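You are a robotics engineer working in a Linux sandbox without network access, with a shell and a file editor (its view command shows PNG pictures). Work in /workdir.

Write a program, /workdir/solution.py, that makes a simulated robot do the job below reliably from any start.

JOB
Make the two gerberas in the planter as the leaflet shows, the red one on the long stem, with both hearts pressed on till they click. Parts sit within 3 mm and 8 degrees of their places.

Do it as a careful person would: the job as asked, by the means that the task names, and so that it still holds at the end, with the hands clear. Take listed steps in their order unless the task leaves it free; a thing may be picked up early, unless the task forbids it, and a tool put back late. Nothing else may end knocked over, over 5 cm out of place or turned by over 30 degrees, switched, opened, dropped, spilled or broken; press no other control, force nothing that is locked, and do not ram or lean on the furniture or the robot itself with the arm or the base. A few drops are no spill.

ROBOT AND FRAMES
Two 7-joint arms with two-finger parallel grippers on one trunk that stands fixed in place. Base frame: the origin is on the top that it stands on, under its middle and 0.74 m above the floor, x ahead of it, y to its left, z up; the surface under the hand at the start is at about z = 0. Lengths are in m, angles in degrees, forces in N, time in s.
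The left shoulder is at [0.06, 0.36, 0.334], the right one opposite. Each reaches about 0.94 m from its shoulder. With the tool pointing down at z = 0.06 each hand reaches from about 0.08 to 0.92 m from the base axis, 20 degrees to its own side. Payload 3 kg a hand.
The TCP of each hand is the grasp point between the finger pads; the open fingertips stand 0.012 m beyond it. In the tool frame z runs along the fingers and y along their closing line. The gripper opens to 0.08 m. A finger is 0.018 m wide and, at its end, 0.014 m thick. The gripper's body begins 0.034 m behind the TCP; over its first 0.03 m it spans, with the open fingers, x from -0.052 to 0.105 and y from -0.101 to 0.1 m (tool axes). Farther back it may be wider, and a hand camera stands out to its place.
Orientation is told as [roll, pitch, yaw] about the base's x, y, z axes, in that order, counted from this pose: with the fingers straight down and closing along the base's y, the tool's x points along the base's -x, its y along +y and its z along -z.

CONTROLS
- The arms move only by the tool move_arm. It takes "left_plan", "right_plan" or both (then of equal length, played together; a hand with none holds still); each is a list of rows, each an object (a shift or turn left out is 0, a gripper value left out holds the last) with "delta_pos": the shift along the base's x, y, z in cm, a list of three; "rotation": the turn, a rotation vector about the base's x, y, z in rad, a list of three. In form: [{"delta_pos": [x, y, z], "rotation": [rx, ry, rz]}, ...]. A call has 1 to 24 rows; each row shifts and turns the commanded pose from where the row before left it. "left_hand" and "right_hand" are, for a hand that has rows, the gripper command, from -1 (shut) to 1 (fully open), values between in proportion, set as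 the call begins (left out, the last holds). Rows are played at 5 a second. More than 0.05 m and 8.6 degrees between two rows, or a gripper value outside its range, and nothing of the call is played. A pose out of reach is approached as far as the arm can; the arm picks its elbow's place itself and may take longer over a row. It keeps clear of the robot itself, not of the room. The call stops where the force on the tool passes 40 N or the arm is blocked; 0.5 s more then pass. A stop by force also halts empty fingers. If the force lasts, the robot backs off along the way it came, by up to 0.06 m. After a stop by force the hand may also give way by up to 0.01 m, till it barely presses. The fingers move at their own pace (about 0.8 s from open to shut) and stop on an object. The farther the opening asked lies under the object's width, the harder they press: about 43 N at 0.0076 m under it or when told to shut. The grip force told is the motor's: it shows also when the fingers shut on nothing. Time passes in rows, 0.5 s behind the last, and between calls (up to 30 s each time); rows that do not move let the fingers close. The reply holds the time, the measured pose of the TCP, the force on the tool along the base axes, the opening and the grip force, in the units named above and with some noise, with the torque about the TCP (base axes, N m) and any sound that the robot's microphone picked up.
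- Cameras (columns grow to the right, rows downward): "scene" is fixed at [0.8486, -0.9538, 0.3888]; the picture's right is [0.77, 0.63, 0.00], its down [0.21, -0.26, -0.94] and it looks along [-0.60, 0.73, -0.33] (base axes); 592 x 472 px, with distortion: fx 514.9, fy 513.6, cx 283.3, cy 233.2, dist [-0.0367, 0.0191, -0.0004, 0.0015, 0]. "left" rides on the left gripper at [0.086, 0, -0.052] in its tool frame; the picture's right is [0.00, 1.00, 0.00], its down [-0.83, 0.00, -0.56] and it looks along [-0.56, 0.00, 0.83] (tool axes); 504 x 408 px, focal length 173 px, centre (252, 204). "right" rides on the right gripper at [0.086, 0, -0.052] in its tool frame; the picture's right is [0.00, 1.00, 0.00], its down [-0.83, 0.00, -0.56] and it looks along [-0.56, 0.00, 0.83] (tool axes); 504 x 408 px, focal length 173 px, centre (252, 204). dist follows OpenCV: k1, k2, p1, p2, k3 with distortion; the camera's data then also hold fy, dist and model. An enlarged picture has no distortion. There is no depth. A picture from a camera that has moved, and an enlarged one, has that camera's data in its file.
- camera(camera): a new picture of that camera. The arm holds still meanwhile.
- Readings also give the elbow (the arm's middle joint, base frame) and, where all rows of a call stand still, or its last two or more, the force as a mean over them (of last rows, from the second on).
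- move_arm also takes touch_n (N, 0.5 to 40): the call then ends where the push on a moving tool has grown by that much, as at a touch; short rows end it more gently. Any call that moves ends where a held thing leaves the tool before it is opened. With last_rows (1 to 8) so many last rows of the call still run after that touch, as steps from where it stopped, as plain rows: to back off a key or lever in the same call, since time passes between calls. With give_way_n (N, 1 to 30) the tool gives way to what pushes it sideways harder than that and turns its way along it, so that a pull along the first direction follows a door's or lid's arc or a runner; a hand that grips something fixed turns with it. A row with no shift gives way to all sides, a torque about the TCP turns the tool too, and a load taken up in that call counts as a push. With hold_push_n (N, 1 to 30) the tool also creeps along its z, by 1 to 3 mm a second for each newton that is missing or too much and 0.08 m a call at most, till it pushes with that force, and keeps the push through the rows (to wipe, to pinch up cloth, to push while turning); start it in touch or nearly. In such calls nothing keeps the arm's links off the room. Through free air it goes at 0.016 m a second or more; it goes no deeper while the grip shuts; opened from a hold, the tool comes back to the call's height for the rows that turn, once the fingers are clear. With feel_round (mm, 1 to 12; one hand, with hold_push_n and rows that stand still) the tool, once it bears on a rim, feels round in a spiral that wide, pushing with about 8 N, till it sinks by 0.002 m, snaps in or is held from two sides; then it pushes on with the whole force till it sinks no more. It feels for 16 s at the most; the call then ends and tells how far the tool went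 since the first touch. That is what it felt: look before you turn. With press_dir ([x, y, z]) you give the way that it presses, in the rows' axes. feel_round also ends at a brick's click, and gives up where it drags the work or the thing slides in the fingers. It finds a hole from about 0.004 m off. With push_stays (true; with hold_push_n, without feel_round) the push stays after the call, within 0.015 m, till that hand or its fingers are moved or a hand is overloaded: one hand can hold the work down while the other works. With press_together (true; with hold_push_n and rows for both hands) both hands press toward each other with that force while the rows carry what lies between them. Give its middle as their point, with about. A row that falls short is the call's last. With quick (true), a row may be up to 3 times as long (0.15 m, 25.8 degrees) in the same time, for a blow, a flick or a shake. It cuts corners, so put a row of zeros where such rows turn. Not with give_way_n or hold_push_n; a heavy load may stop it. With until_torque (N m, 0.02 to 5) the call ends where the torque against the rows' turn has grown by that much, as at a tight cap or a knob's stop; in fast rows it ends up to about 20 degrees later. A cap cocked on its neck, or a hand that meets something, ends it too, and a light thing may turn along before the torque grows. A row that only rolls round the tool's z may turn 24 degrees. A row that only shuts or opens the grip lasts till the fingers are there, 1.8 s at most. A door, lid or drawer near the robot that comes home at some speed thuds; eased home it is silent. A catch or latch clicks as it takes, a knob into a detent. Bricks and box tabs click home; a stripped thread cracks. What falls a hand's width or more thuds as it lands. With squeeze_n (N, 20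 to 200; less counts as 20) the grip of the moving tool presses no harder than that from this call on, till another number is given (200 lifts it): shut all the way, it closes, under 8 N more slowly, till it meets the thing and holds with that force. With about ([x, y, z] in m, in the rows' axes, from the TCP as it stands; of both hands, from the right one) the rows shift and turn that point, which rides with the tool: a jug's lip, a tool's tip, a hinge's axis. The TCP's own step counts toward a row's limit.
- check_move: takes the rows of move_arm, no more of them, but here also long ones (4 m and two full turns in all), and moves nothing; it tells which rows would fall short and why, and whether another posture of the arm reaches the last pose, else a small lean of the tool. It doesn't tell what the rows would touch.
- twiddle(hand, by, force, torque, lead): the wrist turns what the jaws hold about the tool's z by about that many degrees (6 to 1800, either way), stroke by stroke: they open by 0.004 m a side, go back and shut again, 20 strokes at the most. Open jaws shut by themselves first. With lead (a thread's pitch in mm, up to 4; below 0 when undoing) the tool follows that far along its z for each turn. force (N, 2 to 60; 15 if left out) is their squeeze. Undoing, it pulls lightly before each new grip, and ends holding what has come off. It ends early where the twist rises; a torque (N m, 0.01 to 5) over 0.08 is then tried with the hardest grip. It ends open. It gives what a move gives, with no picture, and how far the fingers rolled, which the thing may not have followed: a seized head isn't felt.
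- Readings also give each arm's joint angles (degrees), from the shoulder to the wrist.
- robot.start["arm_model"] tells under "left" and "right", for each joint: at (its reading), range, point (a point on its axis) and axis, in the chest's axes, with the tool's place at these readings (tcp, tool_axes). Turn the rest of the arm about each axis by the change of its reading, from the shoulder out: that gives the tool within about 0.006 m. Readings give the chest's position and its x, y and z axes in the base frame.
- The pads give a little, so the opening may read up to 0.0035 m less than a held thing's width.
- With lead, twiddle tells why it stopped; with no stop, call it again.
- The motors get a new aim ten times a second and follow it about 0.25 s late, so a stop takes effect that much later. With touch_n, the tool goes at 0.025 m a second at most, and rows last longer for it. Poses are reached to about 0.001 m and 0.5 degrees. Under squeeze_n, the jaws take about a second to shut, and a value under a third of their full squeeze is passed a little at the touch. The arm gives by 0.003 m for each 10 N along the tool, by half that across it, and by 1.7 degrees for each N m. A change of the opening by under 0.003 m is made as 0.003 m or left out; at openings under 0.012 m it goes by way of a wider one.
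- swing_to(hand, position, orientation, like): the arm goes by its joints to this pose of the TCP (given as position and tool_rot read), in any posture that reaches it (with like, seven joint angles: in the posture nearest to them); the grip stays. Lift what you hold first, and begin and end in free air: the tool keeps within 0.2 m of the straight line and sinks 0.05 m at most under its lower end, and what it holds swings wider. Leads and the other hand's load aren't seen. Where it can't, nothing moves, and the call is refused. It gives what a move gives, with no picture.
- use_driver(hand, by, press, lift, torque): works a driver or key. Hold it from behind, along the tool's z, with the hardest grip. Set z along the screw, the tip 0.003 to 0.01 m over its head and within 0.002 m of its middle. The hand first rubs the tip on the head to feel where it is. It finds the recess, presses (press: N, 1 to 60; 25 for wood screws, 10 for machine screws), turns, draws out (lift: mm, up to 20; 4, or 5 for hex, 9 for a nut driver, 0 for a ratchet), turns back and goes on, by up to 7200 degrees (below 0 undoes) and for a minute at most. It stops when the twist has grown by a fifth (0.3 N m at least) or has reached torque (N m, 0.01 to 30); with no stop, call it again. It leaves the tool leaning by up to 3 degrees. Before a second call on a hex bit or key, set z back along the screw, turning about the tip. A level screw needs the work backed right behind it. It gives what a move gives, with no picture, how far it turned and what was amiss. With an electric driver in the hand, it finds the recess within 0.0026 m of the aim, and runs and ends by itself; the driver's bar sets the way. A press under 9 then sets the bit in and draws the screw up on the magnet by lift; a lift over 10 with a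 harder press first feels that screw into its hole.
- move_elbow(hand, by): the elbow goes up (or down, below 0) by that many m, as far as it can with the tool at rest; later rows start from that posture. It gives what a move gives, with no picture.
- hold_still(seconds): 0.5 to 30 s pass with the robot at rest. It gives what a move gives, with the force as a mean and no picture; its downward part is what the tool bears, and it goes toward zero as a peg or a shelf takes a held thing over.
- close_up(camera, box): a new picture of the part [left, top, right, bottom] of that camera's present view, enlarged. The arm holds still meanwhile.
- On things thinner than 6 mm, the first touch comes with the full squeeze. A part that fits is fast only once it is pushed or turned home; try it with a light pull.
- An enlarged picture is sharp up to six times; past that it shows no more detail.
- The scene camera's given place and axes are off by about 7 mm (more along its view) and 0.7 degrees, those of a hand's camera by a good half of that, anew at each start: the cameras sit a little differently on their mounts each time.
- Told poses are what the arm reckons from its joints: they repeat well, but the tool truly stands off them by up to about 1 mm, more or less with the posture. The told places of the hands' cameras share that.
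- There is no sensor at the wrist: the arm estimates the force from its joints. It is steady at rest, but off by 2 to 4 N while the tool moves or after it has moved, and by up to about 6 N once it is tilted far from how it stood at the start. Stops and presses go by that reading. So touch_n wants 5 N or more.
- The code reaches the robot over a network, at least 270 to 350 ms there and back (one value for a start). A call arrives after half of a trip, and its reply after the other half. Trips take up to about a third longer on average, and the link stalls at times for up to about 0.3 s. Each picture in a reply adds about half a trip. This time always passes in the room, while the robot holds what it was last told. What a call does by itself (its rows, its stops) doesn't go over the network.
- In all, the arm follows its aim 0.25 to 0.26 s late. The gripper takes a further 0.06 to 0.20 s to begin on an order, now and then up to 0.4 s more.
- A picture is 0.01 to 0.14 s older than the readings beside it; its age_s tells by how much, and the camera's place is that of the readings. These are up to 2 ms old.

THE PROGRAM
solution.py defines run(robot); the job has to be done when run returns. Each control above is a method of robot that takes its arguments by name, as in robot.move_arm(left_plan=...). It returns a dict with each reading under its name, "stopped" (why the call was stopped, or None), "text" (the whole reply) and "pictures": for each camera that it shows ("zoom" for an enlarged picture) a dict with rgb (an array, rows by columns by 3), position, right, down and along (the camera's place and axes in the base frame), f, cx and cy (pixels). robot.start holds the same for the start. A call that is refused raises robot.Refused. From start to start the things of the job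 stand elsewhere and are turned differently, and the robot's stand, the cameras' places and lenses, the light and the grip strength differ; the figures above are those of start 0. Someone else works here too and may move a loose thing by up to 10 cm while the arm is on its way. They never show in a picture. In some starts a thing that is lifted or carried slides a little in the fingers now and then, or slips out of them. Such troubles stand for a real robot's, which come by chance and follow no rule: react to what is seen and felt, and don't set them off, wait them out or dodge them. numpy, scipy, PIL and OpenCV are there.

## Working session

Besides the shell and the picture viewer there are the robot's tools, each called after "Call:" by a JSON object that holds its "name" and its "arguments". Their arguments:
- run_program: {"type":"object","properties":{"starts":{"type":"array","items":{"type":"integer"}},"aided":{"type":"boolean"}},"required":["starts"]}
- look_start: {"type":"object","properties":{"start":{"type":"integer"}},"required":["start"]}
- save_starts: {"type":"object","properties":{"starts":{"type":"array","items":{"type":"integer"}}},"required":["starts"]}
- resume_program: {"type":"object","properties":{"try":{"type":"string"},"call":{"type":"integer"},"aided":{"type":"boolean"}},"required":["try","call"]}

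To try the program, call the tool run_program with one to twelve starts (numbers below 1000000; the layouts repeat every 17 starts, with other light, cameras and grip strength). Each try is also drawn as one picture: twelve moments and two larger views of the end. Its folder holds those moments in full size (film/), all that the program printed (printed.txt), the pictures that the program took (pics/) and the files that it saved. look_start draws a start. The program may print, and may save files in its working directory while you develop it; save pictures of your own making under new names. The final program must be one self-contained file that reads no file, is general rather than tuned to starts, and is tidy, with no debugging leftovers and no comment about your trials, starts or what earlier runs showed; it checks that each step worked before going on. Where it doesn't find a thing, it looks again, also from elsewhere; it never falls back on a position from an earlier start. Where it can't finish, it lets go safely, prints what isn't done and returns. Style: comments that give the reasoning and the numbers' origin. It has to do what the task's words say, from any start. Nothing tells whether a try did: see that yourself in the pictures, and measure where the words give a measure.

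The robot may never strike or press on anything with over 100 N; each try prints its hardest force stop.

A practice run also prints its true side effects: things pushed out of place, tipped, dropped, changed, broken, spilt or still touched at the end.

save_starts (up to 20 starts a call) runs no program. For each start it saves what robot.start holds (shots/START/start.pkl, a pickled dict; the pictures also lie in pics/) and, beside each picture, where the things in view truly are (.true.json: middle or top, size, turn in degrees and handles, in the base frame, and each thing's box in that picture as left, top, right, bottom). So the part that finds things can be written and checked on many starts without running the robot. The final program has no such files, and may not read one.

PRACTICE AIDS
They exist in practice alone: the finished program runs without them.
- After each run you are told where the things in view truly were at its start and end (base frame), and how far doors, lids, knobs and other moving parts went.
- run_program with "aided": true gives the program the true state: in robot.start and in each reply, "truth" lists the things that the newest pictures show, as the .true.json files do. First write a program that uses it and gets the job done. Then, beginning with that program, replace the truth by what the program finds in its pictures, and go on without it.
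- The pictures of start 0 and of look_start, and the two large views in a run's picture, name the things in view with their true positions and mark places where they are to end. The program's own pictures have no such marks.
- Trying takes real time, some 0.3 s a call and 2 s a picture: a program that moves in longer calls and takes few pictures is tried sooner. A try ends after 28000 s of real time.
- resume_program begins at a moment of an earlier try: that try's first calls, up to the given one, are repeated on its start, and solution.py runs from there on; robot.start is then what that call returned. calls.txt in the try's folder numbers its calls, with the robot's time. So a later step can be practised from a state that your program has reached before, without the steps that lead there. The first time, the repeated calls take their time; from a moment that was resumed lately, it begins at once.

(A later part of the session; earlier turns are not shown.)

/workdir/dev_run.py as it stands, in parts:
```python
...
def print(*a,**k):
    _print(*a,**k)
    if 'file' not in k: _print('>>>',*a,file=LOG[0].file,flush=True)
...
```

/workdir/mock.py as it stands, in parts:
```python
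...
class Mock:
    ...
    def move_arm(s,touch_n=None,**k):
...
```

Call:
{"name": "run_program", "arguments": {"starts": [40], "aided": true}}

```text
start 40: the program crashed; ended at 228 s after 136 calls; force stops 0; side effects: gb red small is still touched; picture: runs/029_start40/film.png
truly, at the start (base frame, m): stick planter middle [0.178, 0.099, 0.026], turned -9.0 degrees; long green stem middle [0.379, 0.311, 0.083], turned 17.0 degrees; green sepal ring middle [0.431, 0.079, 0.006], turned 108.0 degrees; large red petal ring middle [0.344, 0.482, 0.006], turned 13.0 degrees; small red petal ring middle [0.353, -0.175, 0.006], turned -68.0 degrees; short green stem middle [0.408, 0.215, 0.066], turned 17.0 degrees; green sepal ring middle [0.245, -0.044, 0.006], turned -161.0 degrees; large yellow petal ring middle [0.405, -0.017, 0.006], turned -175.0 degrees; small yellow petal ring middle [0.272, 0.214, 0.006], turned 127.0 degrees; brown flower heart middle [0.119, 0.228, 0.007], turned -49.0 degrees; brown flower heart middle [0.199, -0.25, 0.007], turned 85.0 degrees; pen pot middle [0.69, -0.398, 0.049], turned -76.0 degrees; leaflet middle [0.664, 0.119, 0.133], turned -91.0 degrees; stem block middle [0.393, 0.263, 0.015], turned -73.0 degrees
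truly, at the end (base frame, m): stick planter middle [0.178, 0.099, 0.026], turned -9.0 degrees; green sepal ring middle [0.431, 0.079, 0.006], turned 108.0 degrees; large red petal ring middle [0.344, 0.482, 0.006], turned 13.0 degrees; small red petal ring middle [0.353, -0.176, 0.107], turned -68.0 degrees; green sepal ring middle [0.245, -0.044, 0.006], turned -161.0 degrees; large yellow petal ring middle [0.388, -0.031, 0.006], turned 138.0 degrees; small yellow petal ring middle [0.272, 0.214, 0.006], turned 127.0 degrees; brown flower heart middle [0.119, 0.228, 0.007], turned -49.0 degrees; brown flower heart middle [0.199, -0.25, 0.007], turned 85.0 degrees; leaflet middle [0.664, 0.119, 0.133], turned -91.0 degrees
solution.py:2002: UserWarning: Gimbal lock detected. Setting third angle to zero since it is not possible to uniquely determine all angles.
  ways=job.meeting(hand,take); g.grip(min(take.width+.014,.08)); job.travel(hand,ways[0].q); hand.go(hand.arm.frames(ways[0].q[0])[6][0],ways[0].axes); job.follow(g,ways[1].q[:1])
   flip width 0.0792
   large yellow ring went 0.002 [ 0.411 -0.052  0.006] tilt 180 yaw -178.0
large yellow ring left worth 0.010 grip 3.14
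trouble the fingers missed the large yellow ring
Traceback (most recent call last):
  File "solution.py", line 2009, in run
    part=flip(part,hand)
  File "solution.py", line 1998, in flip
    job.pick(part,Grasp(0,hand,as_gripped(part.kind,0),False)); spot=job.free_spot(hand,0)
                                                                     ~~~~~~~~~~~~~^^^^^^^^
  File "solution.py", line 1730, in free_spot
    target = self.destination(kind, flower, room)
  File "solution.py", line 1523, in destination
    rings = [step[flower] for step in STEPS].index(kind) - 1
            ~~~~~~~~~~~~~~~~~~~~~~~~~~~~~~~~~~~~~~^^^^^^
ValueError: Kind(name='small red ring', colour='red', radius=0.0325, height=0.011, width=0.019) is not in list
```

```bash
cd /workdir; grep "flip\|pick<move\|close_on" runs/029_start40/log.txt | grep -v "check_move\|swing\|pick<flip" | sed 's/ q=\[[^]]*\]//; s/ [0-9]*s move_arm//; s/t=[0-9.]* //; s/the force on the tool changed by as much as was asked.*/touch/' | cut -c1-190; grep -n "V-notch\|notch" -r src | head -3; ls runs/029_start40/film
```

```text
75 left grip<flip [0.122,0.0094,0.7671] [0.1,-0.2,-80.2] F[1.2,0.4,0.6] w=0.08  
79 right go<flip [0.3997,-0.0171,0.4504] [89.9,-0.1,0.2] F[2.1,1.0,3.3] w=0.0175  
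82 left go<flip [0.4001,0.0274,0.4123] [77.3,-90.0,-167.5] F[2.8,1.8,1.5] w=0.08  
83 left go<flip [0.3995,0.0035,0.4125] [65.3,-90.0,-155.6] F[3.1,0.3,1.5] w=0.08  
84 left go<flip [0.3994,0.0028,0.4271] [41.5,-89.9,-131.3] F[1.3,0.2,-5.7] w=0.08  
85 left grip<flip [0.3992,0.0028,0.4276] [45.1,-89.9,-134.9] F[2.1,0.9,1.2] w=0.0792  
86 right grip<let_go<flip [0.4,-0.0175,0.4523] [90.3,-0.1,0.1] F[1.5,1.0,3.2] w=0.0396  
87 left go<flip [0.3987,0.1032,0.4258] [27.2,-90.0,-117.1] F[2.6,-2.2,0.2] w=0.0792  
94 left go<lay_down<flip [0.4258,-0.0304,0.0247] [0.0,-0.1,-125.0] F[1.7,-1.2,1.6] w=0.079  
95 left push<lay_down<flip [0.4257,-0.0306,0.0145] [0.0,-0.1,-125.0] F[-0.1,-0.6,2.0] w=0.0788 stopped in row 8 (left hand): touch
96 left go<lay_down<flip [0.4258,-0.0306,0.0147] [0.0,-0.1,-125.0] F[0.0,-0.7,1.8] w=0.0788  
98 left go<lay_down<flip [0.4252,-0.0308,0.095] [0.1,-0.1,-125.0] F[1.0,-0.8,-1.2] w=0.08  
99 225s camera left flip #37  
100 226s camera scene flip #38  
108 left grip<pick<move [0.5141,-0.0849,0.1882] [-0.1,-0.1,165.3] F[0.6,0.0,0.9] w=0.08  
111 left go<pick<move [0.4421,-0.0737,0.0145] [0.2,0.2,145.0] F[2.2,-0.6,0.9] w=0.08  
112 left go<pick<move [0.4309,-0.0661,0.0154] [0.2,0.3,145.0] F[2.5,-1.9,-1.0] w=0.08  
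117 left grip<close_on_rim<pick [0.4309,-0.065,0.0142] [0.2,0.2,145.0] F[0.9,-0.7,1.1] w=0.0  
118 left grip<pick<move [0.4308,-0.065,0.0141] [0.2,0.2,145.0] F[0.9,-0.7,1.0] w=0.08  
119 left go<pick<move [0.4421,-0.073,0.1144] [0.2,0.2,145.0] F[1.3,-0.7,0.6] w=0.08  
00_0s.png
01_18s.png
02_40s.png
03_65s.png
04_77s.png
05_98s.png
06_112s.png
07_131s.png
08_150s.png
09_170s.png
10_193s.png
11_228s.png
```

```bash
cd /workdir; sed -n 108,114p runs/029_start40/calls.txt | cut -c1-120; cat > solution.py <<'E'
import numpy as np
def run(robot):
    S={'r':robot.move_arm(left_plan=[{}],left_hand=1)}
    def mv(p,step=.02,**k):
        d=np.array(p)-S['r']['left_position']; n=max(int(np.ceil(np.linalg.norm(d)/step)),1)
        S['r']=robot.move_arm(left_plan=[dict(delta_pos=(100*d/n).tolist())]*n,**k); return S['r']
    def where():
        return [np.array(t['centre']) for t in robot.camera(camera='left')['truth'] if t['name'].startswith('large yellow')][0]
    yaw=np.radians(S['r']['left_tool_rot'][2]); cam=-np.array([np.cos(yaw),np.sin(yaw),0]); U=np.array([0,0,1.])
    for name in ('open77','soft','slide','open77','slide77','soft'):
        c=where()*[1,1,0]
        mv(c+.04*cam+.06*U); mv(c+.04*cam+.0145*U); g=c+.021*cam+.0145*U
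        if name=='open77': mv(g,.004); r=robot.move_arm(left_plan=[{}],left_hand=.0765/.04-1)
        if name=='soft': mv(g,.004); r=robot.move_arm(left_plan=[{}],left_hand=-1,squeeze_n=20)
        if name=='slide': mv(g+.002*cam,.004); r=mv(g-.01*cam,.002,left_hand=-1,squeeze_n=200)
        if name=='slide77': mv(g+.002*cam,.004); r=mv(g-.01*cam,.002,left_hand=.0765/.04-1)
        S['r']=r; w=[r['left_width'],r['left_grip_force']]; p=np.array(r['left_position'])
        r=mv(p+.02*U); w+=[r['left_width'],r['left_grip_force'],r['stopped']]; robot.hold_still(seconds=8); c2=where(); r=mv(p); w+=[r['left_width'],r['left_grip_force']]
        print(name,w,'offset %.4f z %.3f'%((p-c2)@cam,c2[2]))
        S['r']=robot.move_arm(left_plan=[{}],left_hand=1,squeeze_n=200); mv(p+.015*cam); mv(p+.015*cam+.06*U)
E
```

```text
108 185.9 s move_arm
109 187.7 s swing_to
110 188.0 s check_move
111 192.9 s move_arm
112 194.3 s move_arm
113 195.3 s move_arm
114 196.3 s move_arm
```

Call:
{"name": "resume_program", "arguments": {"try": "029_start40", "call": 110, "aided": true}}

```text
start 40: the program crashed; ended at 254 s after 33 calls; force stops 0; side effects: none; picture: runs/030_start40/film.png
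truly, at the start (base frame, m): stick planter middle [0.178, 0.099, 0.026], turned -9.0 degrees; long green stem middle [0.379, 0.311, 0.083], turned 17.0 degrees; green sepal ring middle [0.431, 0.079, 0.006], turned 108.0 degrees; large red petal ring middle [0.344, 0.482, 0.006], turned 13.0 degrees; small red petal ring middle [0.353, -0.175, 0.006], turned -68.0 degrees; short green stem middle [0.408, 0.215, 0.066], turned 17.0 degrees; green sepal ring middle [0.245, -0.044, 0.006], turned -161.0 degrees; large yellow petal ring middle [0.405, -0.017, 0.006], turned -175.0 degrees; small yellow petal ring middle [0.272, 0.214, 0.006], turned 127.0 degrees; brown flower heart middle [0.119, 0.228, 0.007], turned -49.0 degrees; brown flower heart middle [0.199, -0.25, 0.007], turned 85.0 degrees; pen pot middle [0.69, -0.398, 0.049], turned -76.0 degrees; leaflet middle [0.664, 0.119, 0.133], turned -91.0 degrees; stem block middle [0.393, 0.263, 0.015], turned -73.0 degrees
truly, at the end (base frame, m): 
open77 [0.076, 0.1, 0.076, 0.1, None, 0.076, 0.0] offset 0.0372 z 0.006
soft [0.0, 6.3, 0.0, 6.3, None, 0.0, 6.1] offset 0.0586 z 0.006
Traceback (most recent call last):
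  File "solution.py", line 18, in run
    r=mv(p+.02*U); w+=[r['left_width'],r['left_grip_force'],r['stopped']]; robot.hold_still(seconds=8); c2=where(); r=mv(p); w+=[r['left_width'],r['left_grip_force']]
                                                                                                           ~~~~~^^
  File "solution.py", line 8, in where
    return [np.array(t['centre']) for t in robot.camera(camera='left')['truth'] if t['name'].startswith('large yellow')][0]
           ~~~~~~~~~~~~~~~~~~~~~~~~~~~~~~~~~~~~~~~~~~~~~~~~~~~~~~~~~~~~~~~~~~~~~~~~~~~~~~~~~~~~~~~~~~~~~~~~~~~~~~~~~~~~~^^^
IndexError: list index out of range
```

```bash
cd /workdir; ls; wc -l src/*.py; cat src/a_kin.py
```

```text
build.py
data.py
dd.py
dev_aided.py
dev_drop.py
dev_guard.py
dev_head.py
dev_log.py
dev_probe.py
dev_run.py
dev_slide.py
dev_slip.py
dev_t5.py
dev_truth.py
dev_turn.py
dev_x.py
dump.py
e1.py
e2.py
e3.py
ed.py
f1.py
f2.py
f3.py
f4.py
g0.png
g1.png
g1.py
g2.png
g2.py
guardS.pkl
h1.py
lay.py
lg.py
lib.py
m1.png
m10.pkl
m2.png
mm.py
mock.py
mont.py
o1.txt
o2.txt
p1.py
p2.py
p3.py
p4.py
p5.py
p6.py
p7.py
pics
plot.py
pole.py
q1.py
q2.py
q3.py
q4.py
q5.py
q6.py
q7.py
q8.py
q9.py
r1.py
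r2.py
r3.py
rect.py
runs
s1.py
s2.py
s3.py
s4.py
shots
solution.py
src
src_bak1
src_bak2
start0
sv.py
t1.py
t2.py
t3.py
t4.py
t5.py
top.py
trk.py
truth.py
u1.py
u2.py
v1.py
x1.py
   242 src/a_kin.py
   292 src/b_plan.py
   158 src/c_fit.py
   243 src/d_hand.py
   198 src/e_find.py
   784 src/f_job.py
  1917 total
from collections import namedtuple

import cv2
import numpy as np
from scipy.ndimage import map_coordinates
from scipy.optimize import least_squares, minimize
from scipy.sparse.csgraph import dijkstra
from scipy.spatial.transform import Rotation

UP = np.array([0.0, 0.0, 1.0])
CLOSING = np.array([0.0, 1.0, 0.0])         # the fingers' closing line, in the tool's axes
TOOL_DOWN = np.diag([-1.0, 1.0, -1.0])      # the tool's axes at roll = pitch = yaw = 0


# ---------------------------------------------------------------- geometry

def unit(v):
    v = np.asarray(v, float)
    return v / np.maximum(np.linalg.norm(v, axis=-1, keepdims=True), 1e-12)


def dot(a, b):
    return np.sum(a * b, axis=-1)


def turn(axis, angle):
    """Rotation matrices about the coordinate axis 0, 1 or 2; the angle may be an array."""
    angle = np.asarray(angle, float)
    i, j = (axis + 1) % 3, (axis + 2) % 3
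    m = np.zeros(angle.shape + (3, 3))
    m[..., axis, axis] = 1
    m[..., i, i] = m[..., j, j] = np.cos(angle)
    m[..., j, i] = np.sin(angle)
    m[..., i, j] = -np.sin(angle)
    return m


def tool_axes(yaw, pitch=0.0):
    """The tool turned by yaw and leaning about its closing line; a pitch above 0 lifts the camera."""
    return turn(2, yaw) @ turn(1, pitch) @ TOOL_DOWN


def heading(angle):
    return np.array([np.cos(angle), np.sin(angle), 0.0])


def level(v):
    return v * np.array([1.0, 1.0, 0.0])


def apart(a, b):
    """Distance along the table."""
    return np.linalg.norm(level(a - b), axis=-1)


def across(axis):
    """Two unit vectors square to an axis."""
    first = unit(np.cross(axis, np.eye(3)[np.argmin(abs(axis))]))
    return np.array([first, np.cross(axis, first)])


def tipped(axis):
    """A rotation that takes the upright to an axis."""
    return np.column_stack([*across(axis), axis])


# ---------------------------------------------------------------- the arms

class Arm:
    """Kinematics and outline of one arm. Joint angles are in radians and unmirrored."""

    def __init__(self, name, start):
        model = start["arm_model"][name]
        point, axis = np.array(model["point"]), np.array(model["axis"])
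        self.name = name
        self.shoulder = np.array(start["chest position"]) + point[0]
        # One arm is the other's mirror image, and counts its roll joints the other way round.
        mirror = np.sign(axis[0][2])
        self.sign = np.array([mirror, 1, mirror, 1, mirror, 1, mirror])
        limits = np.radians(model["range"]) * self.sign[:, None]
        self.low, self.high = limits.min(1), limits.max(1)
        self.upper = np.linalg.norm(point[2] - point[1])
        self.crank = np.linalg.norm(point[3] - point[2])
        self.fore = abs((point[4] - point[3]) @ axis[4])
        self.length = abs((np.array(model["tcp"]) - point[5]) @ axis[6])
        self.offset = np.linalg.norm(np.cross(point[6] - point[5], axis[6]))

    def frames(self, q):
        """Origin and axes of the seven links; the last is the tool's, with the TCP as origin."""
        q = np.asarray(q, float)
        steps = [(0, 0, 0), (0, 0, 0), (0, 0, self.upper), (self.crank, 0, 0),
                 (-self.crank, 0, self.fore), (0, 0, 0), (-self.offset, 0, self.length)]
        p, r, out = self.shoulder + np.zeros(q.shape[:-1] + (3,)), np.eye(3), []
        for k, step in enumerate(steps):
            p = p + r @ np.array(step, float)
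            r = r @ turn(1 if k % 2 else 2, q[..., k])
            out.append((p, r))
        return out

    def facing(self, tcp, z):
        """The way square to the tool's z that, seen from above, leads to the shoulder."""
        back = level(self.shoulder - tcp)
        back = back - UP * (dot(back, z) / np.minimum(z[..., 2], -0.1))[..., None]
        return unit(back - z * dot(back, z)[..., None])

    def solve(self, tcp, axes, swivel):
        """Joints for tool poses (arrays broadcast), and their room to the nearest limit (below 0: none).

        The swivel turns the wrist about the tool's z, away from where it faces the shoulder;
        that fixes the arm's one spare freedom, and 0 is the elbow straight up."""
        swivel = np.asarray(swivel, float)[..., None]
        x, z = axes[..., 0], axes[..., 2]
        back = self.facing(tcp, z)
        x6 = back * np.cos(swivel) + np.cross(z, back) * np.sin(swivel)
        y6 = np.cross(z, x6)
        z = z + 0 * x6
        reach = tcp - self.length * z + self.offset * x6 - self.shoulder
        d = np.linalg.norm(reach, axis=-1)
        a, b = np.hypot(self.upper, self.crank), np.hypot(self.fore, self.crank)
        bend_a, bend_b = np.arctan2(self.crank, self.upper), np.arctan2(self.crank, self.fore)
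        cos_elbow = (d * d - a * a - b * b) / (2 * a * b)
        q4 = np.arccos(np.clip(cos_elbow, -1, 1)) + bend_a + bend_b
        # The forearm lies on a cone round the line from shoulder to wrist, square to the wrist's axis.
        cone = np.arccos(np.clip((d * d + b * b - a * a) / (2 * d * b), -1, 1)) + bend_b
        u = unit(reach)
        ux, uz = dot(u, x6), dot(u, z)
        cos_wrist = np.cos(cone) / np.hypot(ux, uz)
        q6 = np.arctan2(-ux, uz) - np.arccos(np.clip(cos_wrist, -1, 1))
        z5 = z * np.cos(q6)[..., None] - x6 * np.sin(q6)[..., None]
        y4 = unit(np.cross(u, z5))
        x4 = np.cross(y4, z5)
        q5 = np.arctan2(-dot(y6, x4), dot(y6, y4))
        z3 = z5 * np.cos(q4)[..., None] - x4 * np.sin(q4)[..., None]
        q7 = np.arctan2(dot(x, y6), dot(x, x6))
        q7 = (q7 - self.low[6] + 0.2) % (2 * np.pi) + self.low[6] - 0.2
        # Of the two shoulder postures take the one that faces the wrist.
        side = np.where(dot(z3[..., :2], reach[..., :2]) < 0, -1.0, 1.0)
        q1 = np.arctan2(side * z3[..., 1], side * z3[..., 0])
        q2 = side * np.arccos(np.clip(z3[..., 2], -1, 1))
        y2 = np.stack([-np.sin(q1), np.cos(q1), 0 * q1], -1)
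        q3 = np.arctan2(-dot(y4, np.cross(y2, z3)), dot(y4, y2))
        q = np.stack(np.broadcast_arrays(q1, q2, q3, q4, q5, q6, q7), -1)
        return q, np.where((abs(cos_elbow) < 1) & (abs(cos_wrist) < 1), self.play(q), -1.0)

    def play(self, q):
        return np.minimum(q - self.low, self.high - q).min(-1)

    def track(self, q, shift):
        """Joints after the tool has gone straight by a shift, as in rows, where the arm moves them as little as it can.

        Also their least room on the way; none near a dead point, where they have to rush and the arm
        would swing its elbow wide. Elsewhere a joint turns by under 5 degrees for a centimetre."""
        def step(q):
            frames = self.frames(q)
            axis = np.stack([axes[..., 1 if k % 2 else 2] for k, (_, axes) in enumerate(frames)], -2)
            lever = frames[6][0][..., None, :] - np.stack([origin for origin, _ in frames], -2)
            rates = np.concatenate([np.cross(axis, lever), axis], -1)
            return (rates @ np.linalg.solve(np.swapaxes(rates, -1, -2) @ rates + 1e-8 * np.eye(6), twist))[..., 0]

        count = int(np.linalg.norm(shift, axis=-1).max() / 0.035) + 1
        twist, room = np.concatenate([shift, 0 * shift], -1)[..., None] / count, self.play(q)
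        for _ in range(count):
            change = step(q + step(q) / 2)
            q = q + change
            calm = abs(change).max(-1) < 0.01 + 9 * np.linalg.norm(shift, axis=-1) / count
            room = np.where(calm, np.minimum(room, self.play(q)), -1.0)
        return q, room

    def balls(self, q, opening=0.05, load=()):
        """Middles and radii of balls that cover the arm, and the link that each belongs to.
        The fingers count as link 7; the load, given as (x, y, z, radius) in the tool's axes, as link 8."""
        fingers = [(7, x, side * (opening / 2 + out), z, radius) for side in (-1, 1)
                   for x, out, z, radius in FINGER_BALLS]
        table = np.array(ARM_BALLS + fingers + [(8, *ball) for ball in load])
        link = table[:, 0].astype(int)
        table[link < 6, 2] *= self.sign[0]
        middles = [origin[..., None, :] + table[np.minimum(link, 6) == k, 1:4] @ np.swapaxes(axes, -1, -2)
                   for k, (origin, axes) in enumerate(self.frames(q))]
        return np.concatenate(middles, -2), table[:, 4], link


# (link, x, y, z, radius) in the links' axes, as the castings and the hand measure in the scene camera.
ARM_BALLS = (
    [(0, 0, y, z, 0.062) for y, z in ((0, -0.16), (-0.01, -0.1), (-0.04, -0.04), (-0.07, 0))]
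    + [(1, 0, y, z, 0.06) for y, z in ((0.07, 0), (0.04, 0.05), (0, 0.11), (0, 0.17))]
    + [(2, x, y, z, 0.058) for x, y, z in ((0, 0, -0.09), (0.035, 0.03, -0.04), (0.082, 0.055, 0))]
    + [(3, x, y, z, 0.058) for x, y, z in ((0, -0.055, 0), (-0.04, -0.03, 0.04), (-0.082, 0, 0.09))]
    + [(4, 0, y, z, r) for y, z, r in ((0, -0.23, 0.058), (0.035, -0.18, 0.05), (0.065, -0.13, 0.04),
                                       (0.08, -0.07, 0.042), (0.08, 0, 0.05), (0.035, 0, 0.05))]
    + [(5, x, 0, z, r) for x, z, r in ((0, 0, 0.055), (-0.088, -0.03, 0.052), (-0.088, 0.02, 0.052),
                                       (-0.088, 0.07, 0.048))]
    + [(6, 0, y, -0.054, 0.022) for y in (-0.079, -0.053, -0.026, 0, 0.026, 0.053, 0.079)]
    + [(6, 0, y, -0.08, 0.028) for y in (-0.073, -0.037, 0, 0.037, 0.073)]
    + [(6, x, y, -0.043, 0.01) for x in (-0.009, 0.009) for y in (-0.092, 0.092)]
    + [(6, -0.036, 0, -0.06, 0.021), (6, -0.036, 0, -0.076, 0.021), (6, 0.092, 0, -0.062, 0.023),
       (6, 0.065, 0, -0.095, 0.016), (6, 0, 0, -0.12, 0.046), (6, 0, -0.06, -0.122, 0.026),
       (6, 0, 0.06, -0.122, 0.026)])
# (x, distance outward from the pad, z, radius): a finger is 18 mm wide and thickens towards its root.
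FINGER_BALLS = ((0, 0.007, 0.002, 0.01), (0, 0.009, -0.01, 0.012), (0, 0.014, -0.025, 0.015))


def to_box(points, middle, axes, half):
    """Distance from points to a box (below 0 inside)."""
    over = abs((points - middle) @ axes) - half
    return np.linalg.norm(np.maximum(over, 0), axis=-1) + np.minimum(over.max(-1), 0)


def to_rod(points, a, b, radius):
    """Distance from points to a rod with round ends."""
    a, b = np.asarray(a, float), np.asarray(b, float)
    t = np.clip((points - a) @ (b - a) / max((b - a) @ (b - a), 1e-12), 0, 1)
    return np.linalg.norm(points - a - t[..., None] * (b - a), axis=-1) - radius


def to_drum(points, foot, radius, height, axis=UP):
    """Distance from points to a cylinder."""
    up = (points - foot) @ axis
    side = np.linalg.norm(points - foot - up[..., None] * axis, axis=-1) - radius
    end = abs(up - height / 2) - height / 2
    return np.hypot(np.maximum(side, 0), np.maximum(end, 0)) + np.minimum(np.maximum(side, end), 0)


def to_mast(points):
    """Distance to the robot's camera mast on the base axis: foot, plate and leaning pole (measured in pictures)."""
    return np.minimum.reduce([
        to_drum(points, np.zeros(3), 0.05, 0.065), to_drum(points, np.zeros(3), 0.034, 0.09),
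        to_box(points, np.array([-0.018, 0, 0.101]), np.eye(3), np.array([0.096, 0.025, 0.012])),
        to_rod(points, (0, 0, 0.11), (-0.19, 0, 0.95), 0.021)])


def to_plinth(points, shoulder):
    """Distance to the fixed casting under a shoulder, which reaches 0.155 m back."""
    foot = level(shoulder)
    return np.minimum.reduce([
        to_drum(points, foot, 0.062, 0.15), to_drum(points, foot, 0.078, 0.06),
        to_box(points, foot + [-0.085, 0, 0.045], np.eye(3), np.array([0.07, 0.075, 0.045])),
        to_box(points, foot + [-0.085, 0, 0.008], np.eye(3), np.array([0.07, 0.097, 0.008]))])


def to_guard(points, shoulder):
    """Distance to the drum round an arm's foot that the robot itself keeps the hands out of (as check_move tells)."""
    return to_drum(points, level(shoulder), 0.098, 0.16)
```

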